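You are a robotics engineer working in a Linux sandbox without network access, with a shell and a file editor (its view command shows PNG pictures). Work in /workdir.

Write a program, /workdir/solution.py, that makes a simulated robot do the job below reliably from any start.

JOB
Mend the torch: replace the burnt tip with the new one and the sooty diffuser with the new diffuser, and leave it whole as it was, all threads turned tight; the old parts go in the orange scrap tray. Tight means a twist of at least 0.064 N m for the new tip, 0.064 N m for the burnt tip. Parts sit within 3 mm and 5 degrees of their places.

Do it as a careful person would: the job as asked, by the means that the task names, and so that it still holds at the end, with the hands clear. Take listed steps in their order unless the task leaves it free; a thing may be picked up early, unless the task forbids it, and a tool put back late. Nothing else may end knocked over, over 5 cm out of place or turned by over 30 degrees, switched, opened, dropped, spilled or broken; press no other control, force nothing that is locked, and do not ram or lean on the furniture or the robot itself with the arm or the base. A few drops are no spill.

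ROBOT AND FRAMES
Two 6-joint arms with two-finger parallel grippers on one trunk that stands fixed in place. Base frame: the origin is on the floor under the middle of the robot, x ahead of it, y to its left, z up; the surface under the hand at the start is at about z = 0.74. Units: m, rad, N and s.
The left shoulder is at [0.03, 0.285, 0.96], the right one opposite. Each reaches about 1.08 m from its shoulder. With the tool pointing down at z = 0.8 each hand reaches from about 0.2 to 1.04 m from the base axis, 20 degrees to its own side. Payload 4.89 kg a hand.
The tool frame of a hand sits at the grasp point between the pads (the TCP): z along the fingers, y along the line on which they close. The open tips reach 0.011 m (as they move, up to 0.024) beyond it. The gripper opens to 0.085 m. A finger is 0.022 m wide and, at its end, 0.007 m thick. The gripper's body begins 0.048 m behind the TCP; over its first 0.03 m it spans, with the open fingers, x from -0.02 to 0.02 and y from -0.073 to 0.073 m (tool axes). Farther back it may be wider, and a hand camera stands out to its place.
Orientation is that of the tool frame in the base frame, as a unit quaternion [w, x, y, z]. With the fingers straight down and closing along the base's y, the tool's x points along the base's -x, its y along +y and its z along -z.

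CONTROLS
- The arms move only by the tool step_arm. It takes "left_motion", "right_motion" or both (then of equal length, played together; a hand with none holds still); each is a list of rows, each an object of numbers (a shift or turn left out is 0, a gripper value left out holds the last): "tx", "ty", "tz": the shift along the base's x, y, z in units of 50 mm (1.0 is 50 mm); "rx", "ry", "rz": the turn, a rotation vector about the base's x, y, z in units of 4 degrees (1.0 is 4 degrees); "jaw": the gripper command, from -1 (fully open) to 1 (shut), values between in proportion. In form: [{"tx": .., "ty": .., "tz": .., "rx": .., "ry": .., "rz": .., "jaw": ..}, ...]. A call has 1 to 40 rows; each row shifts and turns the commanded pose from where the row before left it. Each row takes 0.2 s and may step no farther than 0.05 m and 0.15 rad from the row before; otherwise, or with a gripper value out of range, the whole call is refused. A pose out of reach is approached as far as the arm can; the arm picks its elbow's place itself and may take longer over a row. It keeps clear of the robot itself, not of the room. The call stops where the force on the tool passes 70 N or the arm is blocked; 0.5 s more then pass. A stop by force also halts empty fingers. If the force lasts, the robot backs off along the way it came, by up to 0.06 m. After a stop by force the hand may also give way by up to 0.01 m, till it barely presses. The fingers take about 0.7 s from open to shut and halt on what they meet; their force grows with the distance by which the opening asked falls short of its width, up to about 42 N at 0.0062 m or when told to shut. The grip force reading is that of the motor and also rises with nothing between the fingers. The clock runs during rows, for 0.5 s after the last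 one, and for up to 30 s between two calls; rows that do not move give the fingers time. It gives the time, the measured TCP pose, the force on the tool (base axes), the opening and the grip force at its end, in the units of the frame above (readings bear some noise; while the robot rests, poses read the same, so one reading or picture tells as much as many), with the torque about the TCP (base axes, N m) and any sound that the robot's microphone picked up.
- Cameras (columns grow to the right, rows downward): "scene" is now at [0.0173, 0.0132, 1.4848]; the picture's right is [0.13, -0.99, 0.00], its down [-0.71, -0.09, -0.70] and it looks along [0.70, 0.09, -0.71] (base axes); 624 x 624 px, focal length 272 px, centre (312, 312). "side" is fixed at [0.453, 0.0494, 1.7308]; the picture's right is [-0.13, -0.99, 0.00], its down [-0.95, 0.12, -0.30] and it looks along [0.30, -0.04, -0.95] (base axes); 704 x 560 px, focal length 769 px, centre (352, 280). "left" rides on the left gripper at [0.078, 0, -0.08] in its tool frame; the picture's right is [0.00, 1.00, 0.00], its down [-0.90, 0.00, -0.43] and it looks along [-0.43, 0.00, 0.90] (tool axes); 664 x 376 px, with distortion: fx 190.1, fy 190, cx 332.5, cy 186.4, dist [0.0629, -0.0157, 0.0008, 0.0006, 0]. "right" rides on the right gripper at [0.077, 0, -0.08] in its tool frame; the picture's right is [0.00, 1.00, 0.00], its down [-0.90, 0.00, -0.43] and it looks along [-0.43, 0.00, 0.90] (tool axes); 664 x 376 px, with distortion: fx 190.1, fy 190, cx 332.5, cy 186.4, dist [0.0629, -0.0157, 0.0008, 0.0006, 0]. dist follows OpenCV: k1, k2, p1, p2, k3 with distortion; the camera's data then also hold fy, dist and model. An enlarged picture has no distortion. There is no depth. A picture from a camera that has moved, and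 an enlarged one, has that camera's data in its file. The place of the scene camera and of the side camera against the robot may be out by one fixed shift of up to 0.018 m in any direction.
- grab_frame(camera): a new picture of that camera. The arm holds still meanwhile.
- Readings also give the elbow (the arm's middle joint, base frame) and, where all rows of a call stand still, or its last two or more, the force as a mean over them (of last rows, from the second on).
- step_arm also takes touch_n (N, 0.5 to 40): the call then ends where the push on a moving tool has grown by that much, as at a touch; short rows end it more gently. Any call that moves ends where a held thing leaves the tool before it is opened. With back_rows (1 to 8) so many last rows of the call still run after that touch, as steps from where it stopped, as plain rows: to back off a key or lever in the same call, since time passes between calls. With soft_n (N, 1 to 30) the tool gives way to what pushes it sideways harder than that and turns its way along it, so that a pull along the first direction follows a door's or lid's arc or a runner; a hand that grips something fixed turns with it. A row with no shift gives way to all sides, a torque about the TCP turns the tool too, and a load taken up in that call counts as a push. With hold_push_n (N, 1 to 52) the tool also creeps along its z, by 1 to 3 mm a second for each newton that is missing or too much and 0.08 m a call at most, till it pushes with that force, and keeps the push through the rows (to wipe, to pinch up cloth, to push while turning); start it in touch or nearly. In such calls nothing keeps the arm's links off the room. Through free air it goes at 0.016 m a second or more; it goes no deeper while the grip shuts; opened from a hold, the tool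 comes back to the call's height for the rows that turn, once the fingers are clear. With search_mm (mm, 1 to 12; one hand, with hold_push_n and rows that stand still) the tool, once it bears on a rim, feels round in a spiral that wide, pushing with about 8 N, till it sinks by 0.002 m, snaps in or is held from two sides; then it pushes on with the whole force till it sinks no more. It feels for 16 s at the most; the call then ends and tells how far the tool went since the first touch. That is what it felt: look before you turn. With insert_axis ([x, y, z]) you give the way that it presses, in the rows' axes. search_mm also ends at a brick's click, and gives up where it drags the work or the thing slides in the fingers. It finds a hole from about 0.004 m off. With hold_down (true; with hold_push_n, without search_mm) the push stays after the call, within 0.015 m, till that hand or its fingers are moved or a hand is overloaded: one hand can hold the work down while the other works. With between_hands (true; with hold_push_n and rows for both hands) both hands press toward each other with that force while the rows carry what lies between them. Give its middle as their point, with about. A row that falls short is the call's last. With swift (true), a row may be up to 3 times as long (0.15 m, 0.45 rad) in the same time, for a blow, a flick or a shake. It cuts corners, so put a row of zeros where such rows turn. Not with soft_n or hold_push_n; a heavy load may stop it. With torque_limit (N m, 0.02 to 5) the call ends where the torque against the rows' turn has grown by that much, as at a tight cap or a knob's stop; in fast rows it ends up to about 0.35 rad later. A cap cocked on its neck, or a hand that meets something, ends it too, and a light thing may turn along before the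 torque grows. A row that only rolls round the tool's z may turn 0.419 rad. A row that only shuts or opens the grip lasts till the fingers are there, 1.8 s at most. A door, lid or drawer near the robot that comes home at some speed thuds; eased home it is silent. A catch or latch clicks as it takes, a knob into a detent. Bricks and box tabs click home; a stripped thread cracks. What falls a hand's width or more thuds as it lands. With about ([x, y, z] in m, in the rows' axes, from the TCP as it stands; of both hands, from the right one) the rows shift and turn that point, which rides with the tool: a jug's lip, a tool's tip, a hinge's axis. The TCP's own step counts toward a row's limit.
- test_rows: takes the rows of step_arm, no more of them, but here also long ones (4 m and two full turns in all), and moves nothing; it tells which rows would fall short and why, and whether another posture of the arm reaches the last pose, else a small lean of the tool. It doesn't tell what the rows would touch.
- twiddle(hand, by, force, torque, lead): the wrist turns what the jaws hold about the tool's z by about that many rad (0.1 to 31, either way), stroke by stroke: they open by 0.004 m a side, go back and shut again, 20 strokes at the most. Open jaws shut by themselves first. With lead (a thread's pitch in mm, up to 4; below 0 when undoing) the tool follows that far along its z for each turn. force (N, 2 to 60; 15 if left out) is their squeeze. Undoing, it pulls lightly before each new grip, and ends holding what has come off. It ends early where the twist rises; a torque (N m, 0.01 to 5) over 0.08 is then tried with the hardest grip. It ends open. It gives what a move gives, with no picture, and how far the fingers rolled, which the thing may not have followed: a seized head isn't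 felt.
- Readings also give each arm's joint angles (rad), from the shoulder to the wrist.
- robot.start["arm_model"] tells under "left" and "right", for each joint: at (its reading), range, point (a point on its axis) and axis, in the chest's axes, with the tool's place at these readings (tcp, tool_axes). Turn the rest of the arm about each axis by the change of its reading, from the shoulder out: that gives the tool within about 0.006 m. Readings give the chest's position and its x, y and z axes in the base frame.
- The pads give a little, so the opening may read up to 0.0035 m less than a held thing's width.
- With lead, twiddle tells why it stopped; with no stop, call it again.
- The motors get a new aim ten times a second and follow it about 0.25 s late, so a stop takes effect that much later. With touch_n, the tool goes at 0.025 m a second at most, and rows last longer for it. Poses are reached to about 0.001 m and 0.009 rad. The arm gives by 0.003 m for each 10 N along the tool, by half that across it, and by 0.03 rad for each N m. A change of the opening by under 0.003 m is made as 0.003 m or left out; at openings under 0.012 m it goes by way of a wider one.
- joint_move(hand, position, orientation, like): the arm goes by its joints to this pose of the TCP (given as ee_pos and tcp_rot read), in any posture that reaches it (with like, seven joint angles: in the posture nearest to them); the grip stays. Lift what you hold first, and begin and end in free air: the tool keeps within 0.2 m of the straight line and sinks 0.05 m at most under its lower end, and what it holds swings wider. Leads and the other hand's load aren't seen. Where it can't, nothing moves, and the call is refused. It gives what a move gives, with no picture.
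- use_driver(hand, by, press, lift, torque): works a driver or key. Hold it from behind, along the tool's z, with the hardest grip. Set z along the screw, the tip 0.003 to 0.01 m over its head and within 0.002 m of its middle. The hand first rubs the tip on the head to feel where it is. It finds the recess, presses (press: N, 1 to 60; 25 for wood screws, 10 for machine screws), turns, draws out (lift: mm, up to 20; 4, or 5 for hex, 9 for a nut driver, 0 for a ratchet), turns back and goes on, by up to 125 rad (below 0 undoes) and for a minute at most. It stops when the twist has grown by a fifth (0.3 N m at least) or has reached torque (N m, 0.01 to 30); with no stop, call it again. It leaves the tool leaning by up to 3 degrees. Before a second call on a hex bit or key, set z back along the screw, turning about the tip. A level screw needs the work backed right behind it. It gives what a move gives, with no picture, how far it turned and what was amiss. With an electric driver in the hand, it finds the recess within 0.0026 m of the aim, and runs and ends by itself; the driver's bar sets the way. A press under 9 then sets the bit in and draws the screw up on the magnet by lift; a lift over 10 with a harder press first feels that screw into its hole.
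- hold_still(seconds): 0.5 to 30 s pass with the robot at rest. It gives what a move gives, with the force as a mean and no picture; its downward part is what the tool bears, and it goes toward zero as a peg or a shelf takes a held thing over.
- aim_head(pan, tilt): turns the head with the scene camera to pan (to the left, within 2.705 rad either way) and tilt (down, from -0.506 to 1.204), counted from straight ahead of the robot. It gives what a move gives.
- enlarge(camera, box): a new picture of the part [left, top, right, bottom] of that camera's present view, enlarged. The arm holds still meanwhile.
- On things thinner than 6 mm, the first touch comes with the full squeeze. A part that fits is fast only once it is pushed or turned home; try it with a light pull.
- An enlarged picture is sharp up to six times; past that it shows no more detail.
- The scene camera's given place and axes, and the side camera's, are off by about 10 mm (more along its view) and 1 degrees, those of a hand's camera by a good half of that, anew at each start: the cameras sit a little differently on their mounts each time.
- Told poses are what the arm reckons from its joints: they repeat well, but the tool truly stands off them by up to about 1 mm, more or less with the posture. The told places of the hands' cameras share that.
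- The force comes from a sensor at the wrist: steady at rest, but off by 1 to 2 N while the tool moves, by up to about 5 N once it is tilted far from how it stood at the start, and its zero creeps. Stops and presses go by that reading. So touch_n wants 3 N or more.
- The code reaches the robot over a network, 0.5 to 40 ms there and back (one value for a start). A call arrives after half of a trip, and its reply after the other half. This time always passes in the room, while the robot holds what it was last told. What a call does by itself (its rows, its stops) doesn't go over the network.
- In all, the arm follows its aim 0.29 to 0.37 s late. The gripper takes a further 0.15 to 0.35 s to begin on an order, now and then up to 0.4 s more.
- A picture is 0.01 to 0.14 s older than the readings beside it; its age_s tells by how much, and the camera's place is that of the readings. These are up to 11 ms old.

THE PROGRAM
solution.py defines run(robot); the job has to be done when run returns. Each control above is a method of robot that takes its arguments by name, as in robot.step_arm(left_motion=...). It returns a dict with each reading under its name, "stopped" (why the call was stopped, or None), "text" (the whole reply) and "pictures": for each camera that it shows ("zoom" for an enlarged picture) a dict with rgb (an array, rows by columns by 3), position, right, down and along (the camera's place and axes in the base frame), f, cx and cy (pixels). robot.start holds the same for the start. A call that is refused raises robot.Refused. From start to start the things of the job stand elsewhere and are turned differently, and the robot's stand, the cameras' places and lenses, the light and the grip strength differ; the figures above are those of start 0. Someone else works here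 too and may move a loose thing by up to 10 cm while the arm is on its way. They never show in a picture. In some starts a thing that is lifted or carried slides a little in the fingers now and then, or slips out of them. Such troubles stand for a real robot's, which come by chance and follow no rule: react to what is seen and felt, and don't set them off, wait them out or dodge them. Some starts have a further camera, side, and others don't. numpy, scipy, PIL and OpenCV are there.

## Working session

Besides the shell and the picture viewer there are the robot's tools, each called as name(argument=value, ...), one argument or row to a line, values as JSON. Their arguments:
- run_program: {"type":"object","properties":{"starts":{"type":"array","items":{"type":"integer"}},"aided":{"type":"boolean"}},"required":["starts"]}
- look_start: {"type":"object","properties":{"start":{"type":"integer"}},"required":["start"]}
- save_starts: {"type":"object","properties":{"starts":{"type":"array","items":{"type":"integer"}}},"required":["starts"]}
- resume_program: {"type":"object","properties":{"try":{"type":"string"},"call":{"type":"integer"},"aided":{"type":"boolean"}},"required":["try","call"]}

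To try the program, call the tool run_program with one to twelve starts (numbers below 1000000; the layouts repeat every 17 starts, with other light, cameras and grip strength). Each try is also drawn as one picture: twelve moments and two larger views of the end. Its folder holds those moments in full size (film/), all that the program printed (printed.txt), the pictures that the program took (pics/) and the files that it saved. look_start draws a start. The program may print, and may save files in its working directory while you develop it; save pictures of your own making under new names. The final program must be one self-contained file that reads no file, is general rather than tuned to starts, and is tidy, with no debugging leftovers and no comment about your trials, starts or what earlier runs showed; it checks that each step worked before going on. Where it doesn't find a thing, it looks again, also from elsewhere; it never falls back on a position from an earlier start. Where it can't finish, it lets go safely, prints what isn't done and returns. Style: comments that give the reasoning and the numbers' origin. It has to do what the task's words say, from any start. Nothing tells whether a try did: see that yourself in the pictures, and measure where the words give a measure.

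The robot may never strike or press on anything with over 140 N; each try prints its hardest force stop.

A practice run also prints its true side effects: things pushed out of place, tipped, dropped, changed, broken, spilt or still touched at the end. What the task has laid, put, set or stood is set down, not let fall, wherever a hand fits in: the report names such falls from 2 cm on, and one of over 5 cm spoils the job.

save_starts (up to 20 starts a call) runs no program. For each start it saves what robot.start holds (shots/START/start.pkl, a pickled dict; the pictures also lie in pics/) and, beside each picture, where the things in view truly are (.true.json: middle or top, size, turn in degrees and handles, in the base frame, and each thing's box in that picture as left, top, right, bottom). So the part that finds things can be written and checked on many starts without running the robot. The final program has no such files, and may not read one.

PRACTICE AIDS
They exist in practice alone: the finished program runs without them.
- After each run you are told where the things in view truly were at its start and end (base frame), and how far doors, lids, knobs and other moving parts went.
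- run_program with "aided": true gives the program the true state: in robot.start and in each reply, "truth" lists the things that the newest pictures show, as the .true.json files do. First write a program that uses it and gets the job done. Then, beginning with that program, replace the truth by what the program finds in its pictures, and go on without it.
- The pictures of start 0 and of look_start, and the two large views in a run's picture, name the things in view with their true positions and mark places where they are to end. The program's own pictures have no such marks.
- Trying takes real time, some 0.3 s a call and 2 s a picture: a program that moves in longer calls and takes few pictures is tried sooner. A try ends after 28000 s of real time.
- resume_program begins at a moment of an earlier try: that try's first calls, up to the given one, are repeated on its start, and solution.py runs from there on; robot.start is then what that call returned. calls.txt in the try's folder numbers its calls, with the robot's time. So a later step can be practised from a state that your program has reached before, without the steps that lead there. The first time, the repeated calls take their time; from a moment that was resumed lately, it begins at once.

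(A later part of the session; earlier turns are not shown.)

run_program(
  starts=[114,115,116,117,118,119,120,121,122,123],
  aided=true,
)

```text
start 114: the program ran to its end; ended at 1001 s after 388 calls; force stops 0; side effects: tn diffuser old was dropped, not set down; picture: runs/014_start114/film.png
truly, at the start (base frame, m): new diffuser middle [0.563, -0.11, 0.751], turned -34.0 degrees; new tip middle [0.584, -0.012, 0.758], turned -155.0 degrees; torch nozzle middle [0.734, -0.05, 0.861], turned -90.0 degrees; burnt tip middle [0.734, -0.05, 0.875], turned -90.0 degrees; orange scrap tray top [0.62, 0.138, 0.744], turned -106.0 degrees; orange scrap tray middle [0.62, 0.138, 0.755], turned -106.0 degrees
truly, at the end (base frame, m): new diffuser middle [0.734, -0.05, 0.852], turned -60.0 degrees; new tip middle [0.734, -0.05, 0.875], turned -54.0 degrees; torch nozzle middle [0.734, -0.05, 0.861], turned -138.0 degrees; burnt tip middle [0.628, 0.157, 0.75], turned -55.0 degrees; sooty diffuser middle [0.628, 0.128, 0.755], turned -59.0 degrees; orange scrap tray top [0.619, 0.138, 0.744], turned -107.0 degrees
The new tip bore a twist of 0.14 N m.
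The torch is mended and the old parts are in the tray.
sim 1001 s, cpu 34 s, calls 388
[ 132.7 #58] SETBACK the nozzle slipped out of the fingers 
[ 312.8 #87] SETBACK the burnt tip slipped out of the fingers 
[ 341.1 #106] SETBACK the fingers met something beside the burnt tip 
[ 372.8 #121] SETBACK the fingers met something beside the burnt tip 
[ 402.0 #134] SETBACK the fingers met something beside the burnt tip 
[ 440.4 #152] SETBACK the burnt tip slipped out of the fingers 
[ 526.2 #198] SETBACK the sooty diffuser slipped out of the fingers 
[ 572.5 #225] SETBACK the new diffuser slipped out of the fingers 
[ 628.5 #254] SETBACK the new diffuser slipped out of the fingers 
[ 668.9 #276] SETBACK the new tip slipped out of the fingers

start 115: the program ran to its end; ended at 249 s after 108 calls; force stops 0; side effects: tn nozzle is still touched; picture: runs/014_start115/film.png
truly, at the start (base frame, m): new diffuser middle [0.662, 0.02, 0.751], turned -148.0 degrees; new tip middle [0.598, -0.141, 0.758], turned -155.0 degrees; torch nozzle middle [0.784, 0.0, 0.861], turned -90.0 degrees; burnt tip middle [0.784, 0.0, 0.875], turned -90.0 degrees; orange scrap tray top [0.791, 0.195, 0.744], turned -94.0 degrees; orange scrap tray middle [0.791, 0.195, 0.755], turned -94.0 degrees
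truly, at the end (base frame, m): new diffuser middle [0.662, 0.02, 0.751], turned -148.0 degrees; new tip middle [0.598, -0.141, 0.758], turned -155.0 degrees; torch nozzle middle [0.306, -0.62, 1.051], turned -104.0 degrees; burnt tip middle [0.784, 0.0, 0.875], turned -90.0 degrees; sooty diffuser middle [0.784, 0.0, 0.852], turned -90.0 degrees; orange scrap tray top [0.791, 0.195, 0.744], turned -94.0 degrees
Not done: pull the nozzle off (the nozzle did not touch down where it should); unscrew the burnt tip; put the burnt tip in the tray; lift the sooty diffuser off; put the sooty diffuser in the tray; slip the new diffuser on; screw the new tip in; press the nozzle on.
sim 249 s, cpu 6 s, calls 108
[ 116.5 #52] SETBACK XX caught again 
[ 126.2 #57] SETBACK the nozzle did not touch down where it should 
[ 138.2 #62] SETBACK the nozzle did not touch down where it should 
[ 150.2 #67] SETBACK the nozzle did not touch down where it should 
[ 162.2 #72] SETBACK the nozzle did not touch down where it should 
[ 174.0 #77] SETBACK the nozzle did not touch down where it should 
[ 185.6 #82] SETBACK the nozzle did not touch down where it should 
[ 196.9 #87] SETBACK the nozzle did not touch down where it should 
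[ 208.2 #92] SETBACK the nozzle did not touch down where it should 
[ 219.6 #97] SETBACK the nozzle did not touch down where it should 
[ 230.9 #102] SETBACK the nozzle did not touch down where it should 
[ 242.1 #107] SETBACK the nozzle did not touch down where it should

start 116: the program ran to its end; ended at 2023 s after 911 calls; force stops 0; side effects: tn diffuser old was dropped, not set down; picture: runs/014_start116/film.png
truly, at the start (base frame, m): new diffuser middle [0.698, -0.283, 0.751], turned 171.0 degrees; new tip middle [0.738, -0.25, 0.758], turned 126.0 degrees; torch nozzle middle [0.784, -0.15, 0.861], turned -90.0 degrees; burnt tip middle [0.784, -0.15, 0.875], turned -90.0 degrees; sooty diffuser middle [0.784, -0.15, 0.852], turned -90.0 degrees; orange scrap tray top [0.722, 0.086, 0.744], turned -53.0 degrees
truly, at the end (base frame, m): new diffuser middle [0.784, -0.15, 0.852], turned 176.0 degrees; new tip middle [0.784, -0.15, 0.875], turned -132.0 degrees; torch nozzle middle [0.57, -0.184, 0.753], turned -79.0 degrees; burnt tip middle [0.71, 0.101, 0.75], turned -60.0 degrees; sooty diffuser middle [0.714, 0.056, 0.754], turned -137.0 degrees; orange scrap tray top [0.722, 0.086, 0.744], turned -53.0 degrees
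The new tip bore a twist of 0.16 N m.
Not done: press the nozzle on (the nozzle does not sit straight in the fingers).
sim 2023 s, cpu 68 s, calls 911
[ 110.0 #49] SETBACK the nozzle slipped out of the fingers 
[ 302.6 #80] SETBACK the burnt tip slipped out of the fingers 
[ 399.0 #128] SETBACK the sooty diffuser slipped out of the fingers 
[ 515.3 #183] SETBACK the new diffuser has moved 
[ 562.4 #207] SETBACK XX caught again 
[ 617.2 #235] SETBACK the new tip slipped out of the fingers 
[1089.2 #427] SETBACK the nozzle does not sit straight in the fingers 
[1301.5 #538] SETBACK the nozzle does not sit straight in the fingers 
[1377.9 #579] SETBACK the nozzle slipped out of the fingers 
[1592.0 #690] SETBACK the nozzle does not sit straight in the fingers 
[1801.9 #799] SETBACK the nozzle does not sit straight in the fingers 
[2011.0 #908] SETBACK the nozzle does not sit straight in the fingers

start 117: the program ran to its end; ended at 928 s after 340 calls; force stops 0; side effects: tn tip old was dropped, not set down; picture: runs/014_start117/film.png
truly, at the start (base frame, m): new diffuser middle [0.696, -0.187, 0.751], turned -25.0 degrees; new tip middle [0.747, -0.327, 0.758], turned -104.0 degrees; torch nozzle middle [0.784, -0.05, 0.861], turned -90.0 degrees; burnt tip middle [0.784, -0.05, 0.875], turned -90.0 degrees; orange scrap tray top [0.738, 0.22, 0.744], turned -107.0 degrees; orange scrap tray middle [0.738, 0.22, 0.755], turned -107.0 degrees
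truly, at the end (base frame, m): new diffuser middle [0.784, -0.05, 0.852], turned -18.0 degrees; new tip middle [0.784, -0.05, 0.875], turned -8.0 degrees; torch nozzle middle [0.784, -0.05, 0.861], turned 123.0 degrees; burnt tip middle [0.717, 0.188, 0.762], turned -79.0 degrees; sooty diffuser middle [0.746, 0.198, 0.754], turned -57.0 degrees; orange scrap tray top [0.738, 0.22, 0.744], turned -107.0 degrees
The new tip bore a twist of 0.15 N m.
The torch is mended and the old parts are in the tray.
sim 928 s, cpu 26 s, calls 340
[ 117.0 #51] SETBACK the nozzle slipped out of the fingers 
[ 307.3 #84] SETBACK the burnt tip slipped out of the fingers 
[ 363.8 #113] SETBACK the sooty diffuser slipped out of the fingers 
[ 452.4 #163] SETBACK the new diffuser slipped out of the fingers 
[ 531.0 #204] SETBACK the new tip slipped out of the fingers

start 118: the program ran to its end; ended at 1069 s after 420 calls; force stops 0; side effects: tn diffuser on the floor; picture: runs/014_start118/film.png
truly, at the start (base frame, m): new diffuser middle [0.528, -0.057, 0.751], turned 95.0 degrees; new tip middle [0.722, -0.035, 0.768], turned -128.0 degrees; torch nozzle middle [0.684, -0.05, 0.861], turned -90.0 degrees; burnt tip middle [0.684, -0.05, 0.875], turned -90.0 degrees; orange scrap tray top [0.611, 0.218, 0.744], turned -118.0 degrees; orange scrap tray middle [0.611, 0.218, 0.755], turned -118.0 degrees
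truly, at the end (base frame, m): new diffuser middle [0.008, 0.929, 0.01], turned 100.0 degrees; new tip middle [0.722, -0.035, 0.768], turned -128.0 degrees; torch nozzle middle [0.611, -0.071, 0.757], turned -96.0 degrees; burnt tip middle [0.622, 0.236, 0.762], turned -52.0 degrees; sooty diffuser middle [0.601, 0.2, 0.755], turned 78.0 degrees; orange scrap tray top [0.611, 0.219, 0.744], turned -118.0 degrees
Not done: slip the new diffuser on (the new diffuser is nowhere in sight); screw the new tip in; press the nozzle on.
sim 1069 s, cpu 48 s, calls 420
[ 131.1 #54] SETBACK the nozzle slipped out of the fingers 
[ 315.4 #85] SETBACK the burnt tip slipped out of the fingers 
[ 444.1 #147] SETBACK the sooty diffuser slipped out of the fingers 
[ 590.6 #218] SETBACK the new diffuser slipped out of the fingers 
[ 677.2 #257] SETBACK the new diffuser is nowhere in sight 
[ 766.0 #295] SETBACK the new diffuser is nowhere in sight 
[ 855.1 #333] SETBACK the new diffuser is nowhere in sight 
[ 948.6 #371] SETBACK the new diffuser is nowhere in sight 
[1055.3 #417] SETBACK the new diffuser is nowhere in sight

start 119: the program ran to its end; ended at 796 s after 288 calls; force stops 0; side effects: tn diffuser old was dropped, not set down; picture: runs/014_start119/film.png
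truly, at the start (base frame, m): new diffuser middle [0.767, -0.212, 0.751], turned -21.0 degrees; new tip middle [0.734, -0.059, 0.758], turned 47.0 degrees; torch nozzle middle [0.784, 0.0, 0.861], turned -90.0 degrees; burnt tip middle [0.784, 0.0, 0.875], turned -90.0 degrees; sooty diffuser middle [0.784, 0.0, 0.852], turned -90.0 degrees; orange scrap tray top [0.652, 0.237, 0.744], turned -69.0 degrees; orange scrap tray middle [0.652, 0.237, 0.755], turned -69.0 degrees
truly, at the end (base frame, m): new diffuser middle [0.784, 0.0, 0.852], turned -17.0 degrees; new tip middle [0.784, 0.0, 0.875], turned 9.0 degrees; torch nozzle middle [0.784, 0.0, 0.861], turned -30.0 degrees; burnt tip middle [0.647, 0.253, 0.762], turned -90.0 degrees; sooty diffuser middle [0.658, 0.23, 0.755], turned -50.0 degrees; orange scrap tray top [0.652, 0.237, 0.744], turned -69.0 degrees
The new tip bore a twist of 0.16 N m.
The torch is mended and the old parts are in the tray.
sim 796 s, cpu 24 s, calls 288
[ 116.0 #54] SETBACK the nozzle slipped out of the fingers 
[ 301.7 #86] SETBACK the burnt tip slipped out of the fingers 
[ 364.4 #119] SETBACK the sooty diffuser slipped out of the fingers 
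[ 415.4 #146] SETBACK the new diffuser slipped out of the fingers

start 120: the program ran to its end; ended at 1035 s after 407 calls; force stops 0; side effects: tn tip old was dropped, not set down; picture: runs/014_start120/film.png
truly, at the start (base frame, m): new diffuser middle [0.714, -0.258, 0.751], turned 155.0 degrees; new tip middle [0.926, -0.3, 0.758], turned -30.0 degrees; torch nozzle middle [0.784, -0.1, 0.861], turned -90.0 degrees; burnt tip middle [0.784, -0.1, 0.875], turned -90.0 degrees; orange scrap tray top [0.722, 0.103, 0.744], turned -67.0 degrees; orange scrap tray middle [0.722, 0.103, 0.755], turned -67.0 degrees
truly, at the end (base frame, m): new diffuser middle [0.784, -0.1, 0.852], turned 6.0 degrees; new tip middle [0.784, -0.1, 0.875], turned 25.0 degrees; torch nozzle middle [0.784, -0.1, 0.861], turned -94.0 degrees; burnt tip middle [0.797, 0.053, 0.746], turned 114.0 degrees; sooty diffuser middle [0.821, 0.044, 0.75], turned 97.0 degrees; orange scrap tray top [0.72, 0.113, 0.744], turned -64.0 degrees
The new tip bore a twist of 0.12 N m.
Not done: put the burnt tip in the tray (the hand cannot get at the burnt tip); put the sooty diffuser in the tray (the hand cannot get at the sooty diffuser).
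sim 1035 s, cpu 34 s, calls 407
e hand cannot get at the burnt tip 
[ 341.0 #109] SETBACK the hand cannot get at the burnt tip 
[ 356.9 #117] SETBACK the hand cannot get at the burnt tip 
[ 372.7 #125] SETBACK the hand cannot get at the burnt tip 
[ 402.9 #139] SETBACK the sooty diffuser slipped out of the fingers 
[ 416.9 #150] SETBACK the hand cannot get at the sooty diffuser 
[ 433.0 #158] SETBACK the hand cannot get at the sooty diffuser 
[ 449.1 #166] SETBACK the hand cannot get at the sooty diffuser 
[ 465.1 #174] SETBACK the hand cannot get at the sooty diffuser 
[ 481.1 #182] SETBACK the hand cannot get at the sooty diffuser 
[ 514.0 #199] SETBACK the new diffuser slipped out of the fingers 
[ 648.1 #269] SETBACK the new tip slipped out of the fingers 
[ 721.8 #307] SETBACK the new tip slipped out of the fingers 
[ 937.3 #371] SETBACK XX caught again 
[ 949.8 #373] SETBACK the right arm was held up on its way

start 121: the program ran to its end; ended at 540 s after 199 calls; force stops 0; side effects: none; picture: runs/014_start121/film.png
truly, at the start (base frame, m): new diffuser middle [0.717, -0.062, 0.751], turned -27.0 degrees; new tip middle [0.925, -0.21, 0.758], turned -43.0 degrees; torch nozzle middle [0.834, -0.05, 0.861], turned -90.0 degrees; burnt tip middle [0.834, -0.05, 0.875], turned -90.0 degrees; orange scrap tray top [0.67, 0.119, 0.744], turned -73.0 degrees; orange scrap tray middle [0.67, 0.119, 0.755], turned -73.0 degrees
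truly, at the end (base frame, m): new diffuser middle [0.672, 0.035, 0.75], turned 129.0 degrees; new tip middle [0.925, -0.21, 0.758], turned -43.0 degrees; torch nozzle middle [0.735, -0.036, 0.754], turned -51.0 degrees; burnt tip middle [0.665, 0.139, 0.762], turned -73.0 degrees; sooty diffuser middle [0.675, 0.099, 0.753], turned -135.0 degrees; orange scrap tray top [0.67, 0.119, 0.744], turned -73.0 degrees
Not done: slip the new diffuser on (the hand cannot get at the new diffuser); screw the new tip in; press the nozzle on.
sim 540 s, cpu 20 s, calls 199
[ 113.3 #51] SETBACK the nozzle slipped out of the fingers 
[ 341.7 #106] SETBACK the sooty diffuser slipped out of the fingers 
[ 447.2 #161] SETBACK the new diffuser slipped out of the fingers 
[ 470.1 #172] SETBACK the hand cannot get at the new diffuser 
[ 483.8 #178] SETBACK the hand cannot get at the new diffuser 
[ 498.2 #184] SETBACK the hand cannot get at the new diffuser 
[ 512.6 #190] SETBACK the hand cannot get at the new diffuser 
[ 527.0 #196] SETBACK the hand cannot get at the new diffuser

start 122: the program ran to its end; ended at 1605 s after 695 calls; force stops 0; side effects: tn diffuser old was dropped, not set down; picture: runs/014_start122/film.png
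truly, at the start (base frame, m): new diffuser middle [0.675, -0.276, 0.751], turned 24.0 degrees; new tip middle [0.923, -0.318, 0.758], turned 158.0 degrees; torch nozzle middle [0.784, -0.05, 0.861], turned -90.0 degrees; burnt tip middle [0.784, -0.05, 0.875], turned -90.0 degrees; orange scrap tray top [0.689, 0.178, 0.744], turned -57.0 degrees; orange scrap tray middle [0.689, 0.178, 0.755], turned -57.0 degrees
truly, at the end (base frame, m): new diffuser middle [0.784, -0.05, 0.852], turned 81.0 degrees; new tip middle [0.784, -0.05, 0.875], turned -120.0 degrees; torch nozzle middle [0.784, -0.05, 0.861], turned -114.0 degrees; burnt tip middle [0.681, 0.195, 0.762], turned 84.0 degrees; sooty diffuser middle [0.704, 0.141, 0.755], turned -61.0 degrees; orange scrap tray top [0.689, 0.178, 0.744], turned -57.0 degrees
The new tip bore a twist of 0.13 N m.
The torch is mended and the old parts are in the tray.
sim 1605 s, cpu 50 s, calls 695
[ 121.9 #54] SETBACK the nozzle slipped out of the fingers 
[ 308.1 #87] SETBACK XX caught again 
[ 309.5 #88] SETBACK the burnt tip slipped out of the fingers 
[ 402.6 #132] SETBACK the sooty diffuser slipped out of the fingers 
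[ 444.6 #158] SETBACK the new diffuser slipped out of the fingers 
[ 490.7 #181] SETBACK the new diffuser slipped out of the fingers 
[ 659.5 #263] SETBACK the new tip slipped out of the fingers 
[ 889.8 #382] SETBACK the new tip does not sit straight in the fingers 
[1095.5 #495] SETBACK the new tip does not sit straight in the fingers 
[1166.7 #534] SETBACK the new tip slipped out of the fingers 
[1419.9 #616] SETBACK the nozzle slipped out of the fingers

start 123: the program ran to its end; ended at 1516 s after 733 calls; force stops 0; side effects: none; picture: runs/014_start123/film.png
truly, at the start (base frame, m): new diffuser middle [0.631, -0.097, 0.751], turned 1.0 degrees; new tip middle [0.799, -0.186, 0.758], turned -56.0 degrees; torch nozzle middle [0.684, -0.05, 0.861], turned -90.0 degrees; burnt tip middle [0.684, -0.05, 0.875], turned -90.0 degrees; orange scrap tray top [0.66, 0.23, 0.744], turned -50.0 degrees; orange scrap tray middle [0.66, 0.23, 0.755], turned -50.0 degrees
truly, at the end (base frame, m): new diffuser middle [0.684, -0.05, 0.852], turned -3.0 degrees; new tip middle [0.43, -0.118, 0.746], turned -67.0 degrees; torch nozzle middle [0.505, -0.115, 0.776], turned -88.0 degrees; burnt tip middle [0.65, 0.246, 0.75], turned 39.0 degrees; sooty diffuser middle [0.666, 0.207, 0.755], turned -39.0 degrees; orange scrap tray top [0.661, 0.231, 0.744], turned -49.0 degrees
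Not done: screw the new tip in (the new tip does not sit straight in the fingers); press the nozzle on.
sim 1516 s, cpu 58 s, calls 733
[ 269.6 #71] SETBACK the burnt tip slipped out of the fingers 
[ 282.7 #79] SETBACK the right arm was held up on its way 
[ 308.2 #92] SETBACK there is no clear way for the arm 
[ 327.6 #102] SETBACK there is no clear way for the arm 
[ 347.0 #112] SETBACK there is no clear way for the arm 
[ 429.6 #156] SETBACK the sooty diffuser slipped out of the fingers 
[ 507.6 #197] SETBACK the new diffuser slipped out of the fingers 
[ 639.0 #265] SETBACK the new tip slipped out of the fingers 
[ 692.1 #291] SETBACK the new tip slipped out of the fingers 
[ 903.1 #404] SETBACK the new tip does not sit straight in the fingers 
[1101.6 #511] SETBACK the new tip does not sit straight in the fingers 
[1300.8 #619] SETBACK the new tip does not sit straight in the fingers 
[1504.3 #730] SETBACK the new tip does not sit straight in the fingers
```

```bash
cd /workdir
dev/lg 014_start114 84 106 170 | grep -v "resting\|q7 [-0-9.]* $"; dev/lg 014_start114 132 147 170 | grep  "GRASP\|TOUCH\|hover"; echo; dev/lg 014_start123 69 93 200 | grep -v "resting"
```

```text
[306.7 #85] STEP put the burnt tip in the tray
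[306.7 #85] XX DROP burnt tip [0.6528 0.0869 0.9465]
[312.8 #87] SETBACK the burnt tip slipped out of the fingers 
[318.8 #92] TRAY [0.6217 0.1372 0.7392] 72
[318.8 #92] FIND burnt tip [0.6425 0.1034 0.9345]
[320.3 #94] sightings [array([0.7405, -0.053 , 0.7515]), array([0.6454, 0.0901, 0.7515]), array([0.8295, 0.0317, 0.7515]), array([0.6928, -0.0385, 0.7515]), array([0.7056
[324.4 #96] FIT 17 locate1 burnt tip [0.7615 -0.0286 0.7567] axis [0.454 -0.891 -0. ] score 0.00 sharp 0.48 moved [-1.5 0.9 -4.6] [3. 0. 0.] vs truth [-71.5 -59.6 10.7]
[327.5 #98] FIT 18 locate1 burnt tip [0.6232 0.0667 0.7512] axis [0.957 -0.289 0.007] score -0.00 sharp 0.28 moved [-2. -0.6 1.6] [4.8 -0.4 0. ] vs truth [-209.8 35.7 5.2
[330.7 #100] FIT 19 locate1 burnt tip [0.8355 0.0297 0.7423] axis [0.798 0.602 0.005] score 0.84 sharp 0.88 moved [2.9 -2. 1.4] [-1. -0.3 0. ] vs truth [2.5 -1.3 -3.7]
[334.6 #102] FIT 20 locate2 burnt tip [0.8333 0.0308 0.7452] axis [0.804 0.594 -0.019] score 0.80 sharp 0.84 moved [0. 0.2 0.3] [-0.5 1.1 0. ] vs truth [0.3 -0.2 -0.8]
[334.6 #102] GRASP burnt tip [0.8345 0.0317 0.7647] [36.469 0. ] 0.012 0.02
[339.3 #105] FIT 21 hover burnt tip [0.8332 0.0309 0.745 ] axis [0.804 0.594 -0.019] score 0.92 sharp 0.89 moved [0.3 0.2 -0.1] [0. 0. 0.] vs truth [0.2 -0.1 -1. ]
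[341.1 #106] . r [0.8344 0.0319 0.7756] yaw 36 tilt -0.2 err [-0.1 0.2 10.9] 0.4 w 32.3 F [0.1 0.3 0.3] Tz 0.01 q7 -0.26 stopped in row 6 (right hand): TOUCH
[341.1 #106] SETBACK the fingers met something beside the burnt tip 
[399.6 #133] FIT 27 hover burnt tip [0.8333 0.0311 0.7451] axis [0.803 0.596 -0.018] score 0.94 sharp 0.88 moved [0.1 0.2 -0. ] [0. 0. 0.] vs truth [0.3 0.1 -0.9]
[402.0 #134] . r [0.8346 0.0318 0.7695] yaw 37 tilt 0.0 err [-0. -0.1 4.8] 0.1 w 31.7 F [-1. -0.3 0.2] Tz -0.01 q7 -0.26 stopped in row 7 (right hand): TOUCH
[424.8 #143] GRASP burnt tip [0.8346 0.0318 0.7647] [36.7142 0. ] 0.012 0.02
[430.8 #147] FIT 30 hover burnt tip [0.8333 0.0309 0.7452] axis [0.801 0.598 -0.023] score 0.94 sharp 0.85 moved [0.1 0.1 -0.1] [0. 0. 0.] vs truth [0.3 -0.1 -0.8]

[264.1 #69] . r [0.6837 -0.0498 0.9122] yaw -191 tilt -0.4 err [-0.2 -0.1 0.2] 0.1 w 12.2 F [-0.4 -0.4 -0.4] Tz -0.02 q7 -2.60 
[264.1 #69] STEP put the burnt tip in the tray
[264.1 #69] XX DROP burnt tip [0.6686 0.1183 0.941 ]
[269.6 #71] . r [0.666 0.1477 0.9463] yaw 75 tilt -0.3 err [-0. 0.4 0.2] 0.3 w 0.0 F [0. -0.8 -0.4] Tz -0.01 q7 -0.72 
[269.6 #71] SETBACK the burnt tip slipped out of the fingers 
[270.8 #72] . r [0.666 0.1477 0.9463] yaw 75 tilt -0.3 err [0. 0. 0.] 0.0 w 9.9 F [0. -0.8 -0.4] Tz -0.01 q7 -0.72 
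[272.1 #73] . r [0.666 0.1476 0.9596] yaw 75 tilt -0.3 err [0. -0.1 0.1] 0.0 w 9.9 F [-0.4 -0.7 -0.2] Tz -0.05 q7 -0.72 
[274.7 #74] . r [0.6593 0.2251 0.959 ] yaw 39 tilt -0.1 err [0.4 -0. -0.5] 0.3 w 9.9 F [-0.5 -0.8 -0. ] Tz 0.0 q7 -0.01 
[276.5 #75] . r [0.6593 0.2251 0.959 ] yaw 39 tilt -0.1 err [0.4 -0. -0.5] 0.3 w 85.1 F [-0.5 -0.6 -0.1] Tz 0.0 q7 -0.01 
[276.5 #76] TRAY [0.6608 0.2286 0.7395] 127
[276.5 #76] FIND burnt tip [0.6662 0.1481 0.9293]
[278.5 #77] . r [0.6664 0.1478 0.9592] yaw 34 tilt -0.1 err [0.2 -0.3 -0.3] 0.5 w 85.1 F [-0.2 -0.6 -0.1] Tz -0.02 q7 -0.01 
[278.5 #78] sightings [array([0.3752, 0.5432, 0.7518]), array([0.7179, -0.0461, 0.7518]), array([0.6873, 0.1406, 0.7518]), array([0.7015, 0.1707, 0.7518]), array([0.6539, 0.0098, 0.7518]), array([0.43
[282.7 #79] . r [0.3604 0.4012 0.8657] yaw 22 tilt 0.1 err [71.1 -59.2 21.2] 2.7 w 85.1 F [-0.1 -0.6 -0.3] Tz 0.0 q7 0.68 right hand out of reach, approached as far as the arm can: row 15 (row 15: the
[282.7 #79] SETBACK the right arm was held up on its way 
[283.5 #80] . r [0.3608 0.401 0.8661] yaw 22 tilt 0.1 err [0.4 -0.2 0.4] 0.1 w 85.1 F [0.1 -0.4 -0.2] Tz -0.01 q7 0.68 
[288.0 #81] . r [0.3607 0.4012 0.9593] yaw 22 tilt 0.1 err [0.3 0. -0.2] 0.1 w 85.1 F [-0.2 -1. -0.2] Tz -0.04 q7 0.68 
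[291.9 #82] . r [0.6609 0.2278 0.9593] yaw 38 tilt -0.2 err [0.1 -0.8 -0.2] 0.3 w 85.1 F [-0.4 -0.3 0. ] Tz -0.01 q7 0.00 
[291.9 #83] TRAY [0.6606 0.2287 0.7395] 128
[291.9 #83] FIND burnt tip [0.6662 0.1481 0.9293]
[293.8 #84] . r [0.6662 0.1472 0.959 ] yaw 34 tilt -0.1 err [0. -0.9 -0.5] 0.2 w 85.1 F [-0.2 -0.6 -0.1] Tz -0.03 q7 -0.01 
[293.8 #85] sightings [array([0.718 , -0.046 , 0.7518]), array([0.6878, 0.1403, 0.7518]), array([0.6536, 0.0092, 0.7518]), array([0.3914, 0.5416, 0.7518]), array([0.7004, 0.1692, 0.7518]), array([0.71
[298.3 #86] . r [0.7235 -0.1217 0.844 ] yaw -266 tilt 0.2 err [-0.2 -0.9 -0.5] 0.2 w 85.1 F [0.1 -0.4 0.1] Tz 0.0 q7 -1.41 
[298.3 #87] FIT 10 locate1 burnt tip [0.7196 -0.0256 0.7671] axis [0. 0. 1.] score 0.26 sharp 0.27 moved [4.1 -2.1 -0.9] [0. 0. 0.] vs truth [31.6 -166.6 21.1]
[302.4 #88] . r [0.6715 0.0662 0.8441] yaw 78 tilt 0.1 err [-0.1 -0.9 -0.4] 0.3 w 85.1 F [-0. -0.2 -0.1] Tz -0.02 q7 -0.86 
[302.4 #89] FIT 11 locate1 burnt tip [0.6881 0.1429 0.7427] axis [0.984 0.181 -0.008] score 0.90 sharp 0.85 moved [2.8 1.2 0.5] [1.6 0.4 0. ] vs truth [0.1 1.9 -3.3]
[306.4 #90] . r [0.6167 0.1176 0.8441] yaw 18 tilt -0.5 err [0.4 -0.1 -0.4] 0.5 w 85.1 F [0.1 -1. 0.1] Tz -0.01 q7 0.28 
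[306.4 #91] FIT 12 locate2 burnt tip [0.6876 0.1403 0.7456] axis [0.983 0.184 -0.015] score 0.82 sharp 0.77 moved [-0.1 -0. -0.2] [1.4 0.9 0. ] vs truth [-0.4 -0.7 -0.4]
[306.4 #91] GRASP burnt tip [0.6876 0.1403 0.7635] [100.577 0. ] 0.037 0.02
[308.2 #92] . r [0.6167 0.1176 0.8442] yaw 18 tilt -0.4 err [0.4 -0.1 -0.3] 0.4 w 57.3 F [0. -1. 0.] Tz -0.01 q7 0.28 
[308.2 #92] SETBACK there is no clear way for the arm 
[309.9 #93] . r [0.6167 0.1176 0.8442] yaw 18 tilt -0.4 err [0.4 -0.1 -0.3] 0.4 w 67.2 F [0. -1. 0.] Tz -0.02 q7 0.28 
```

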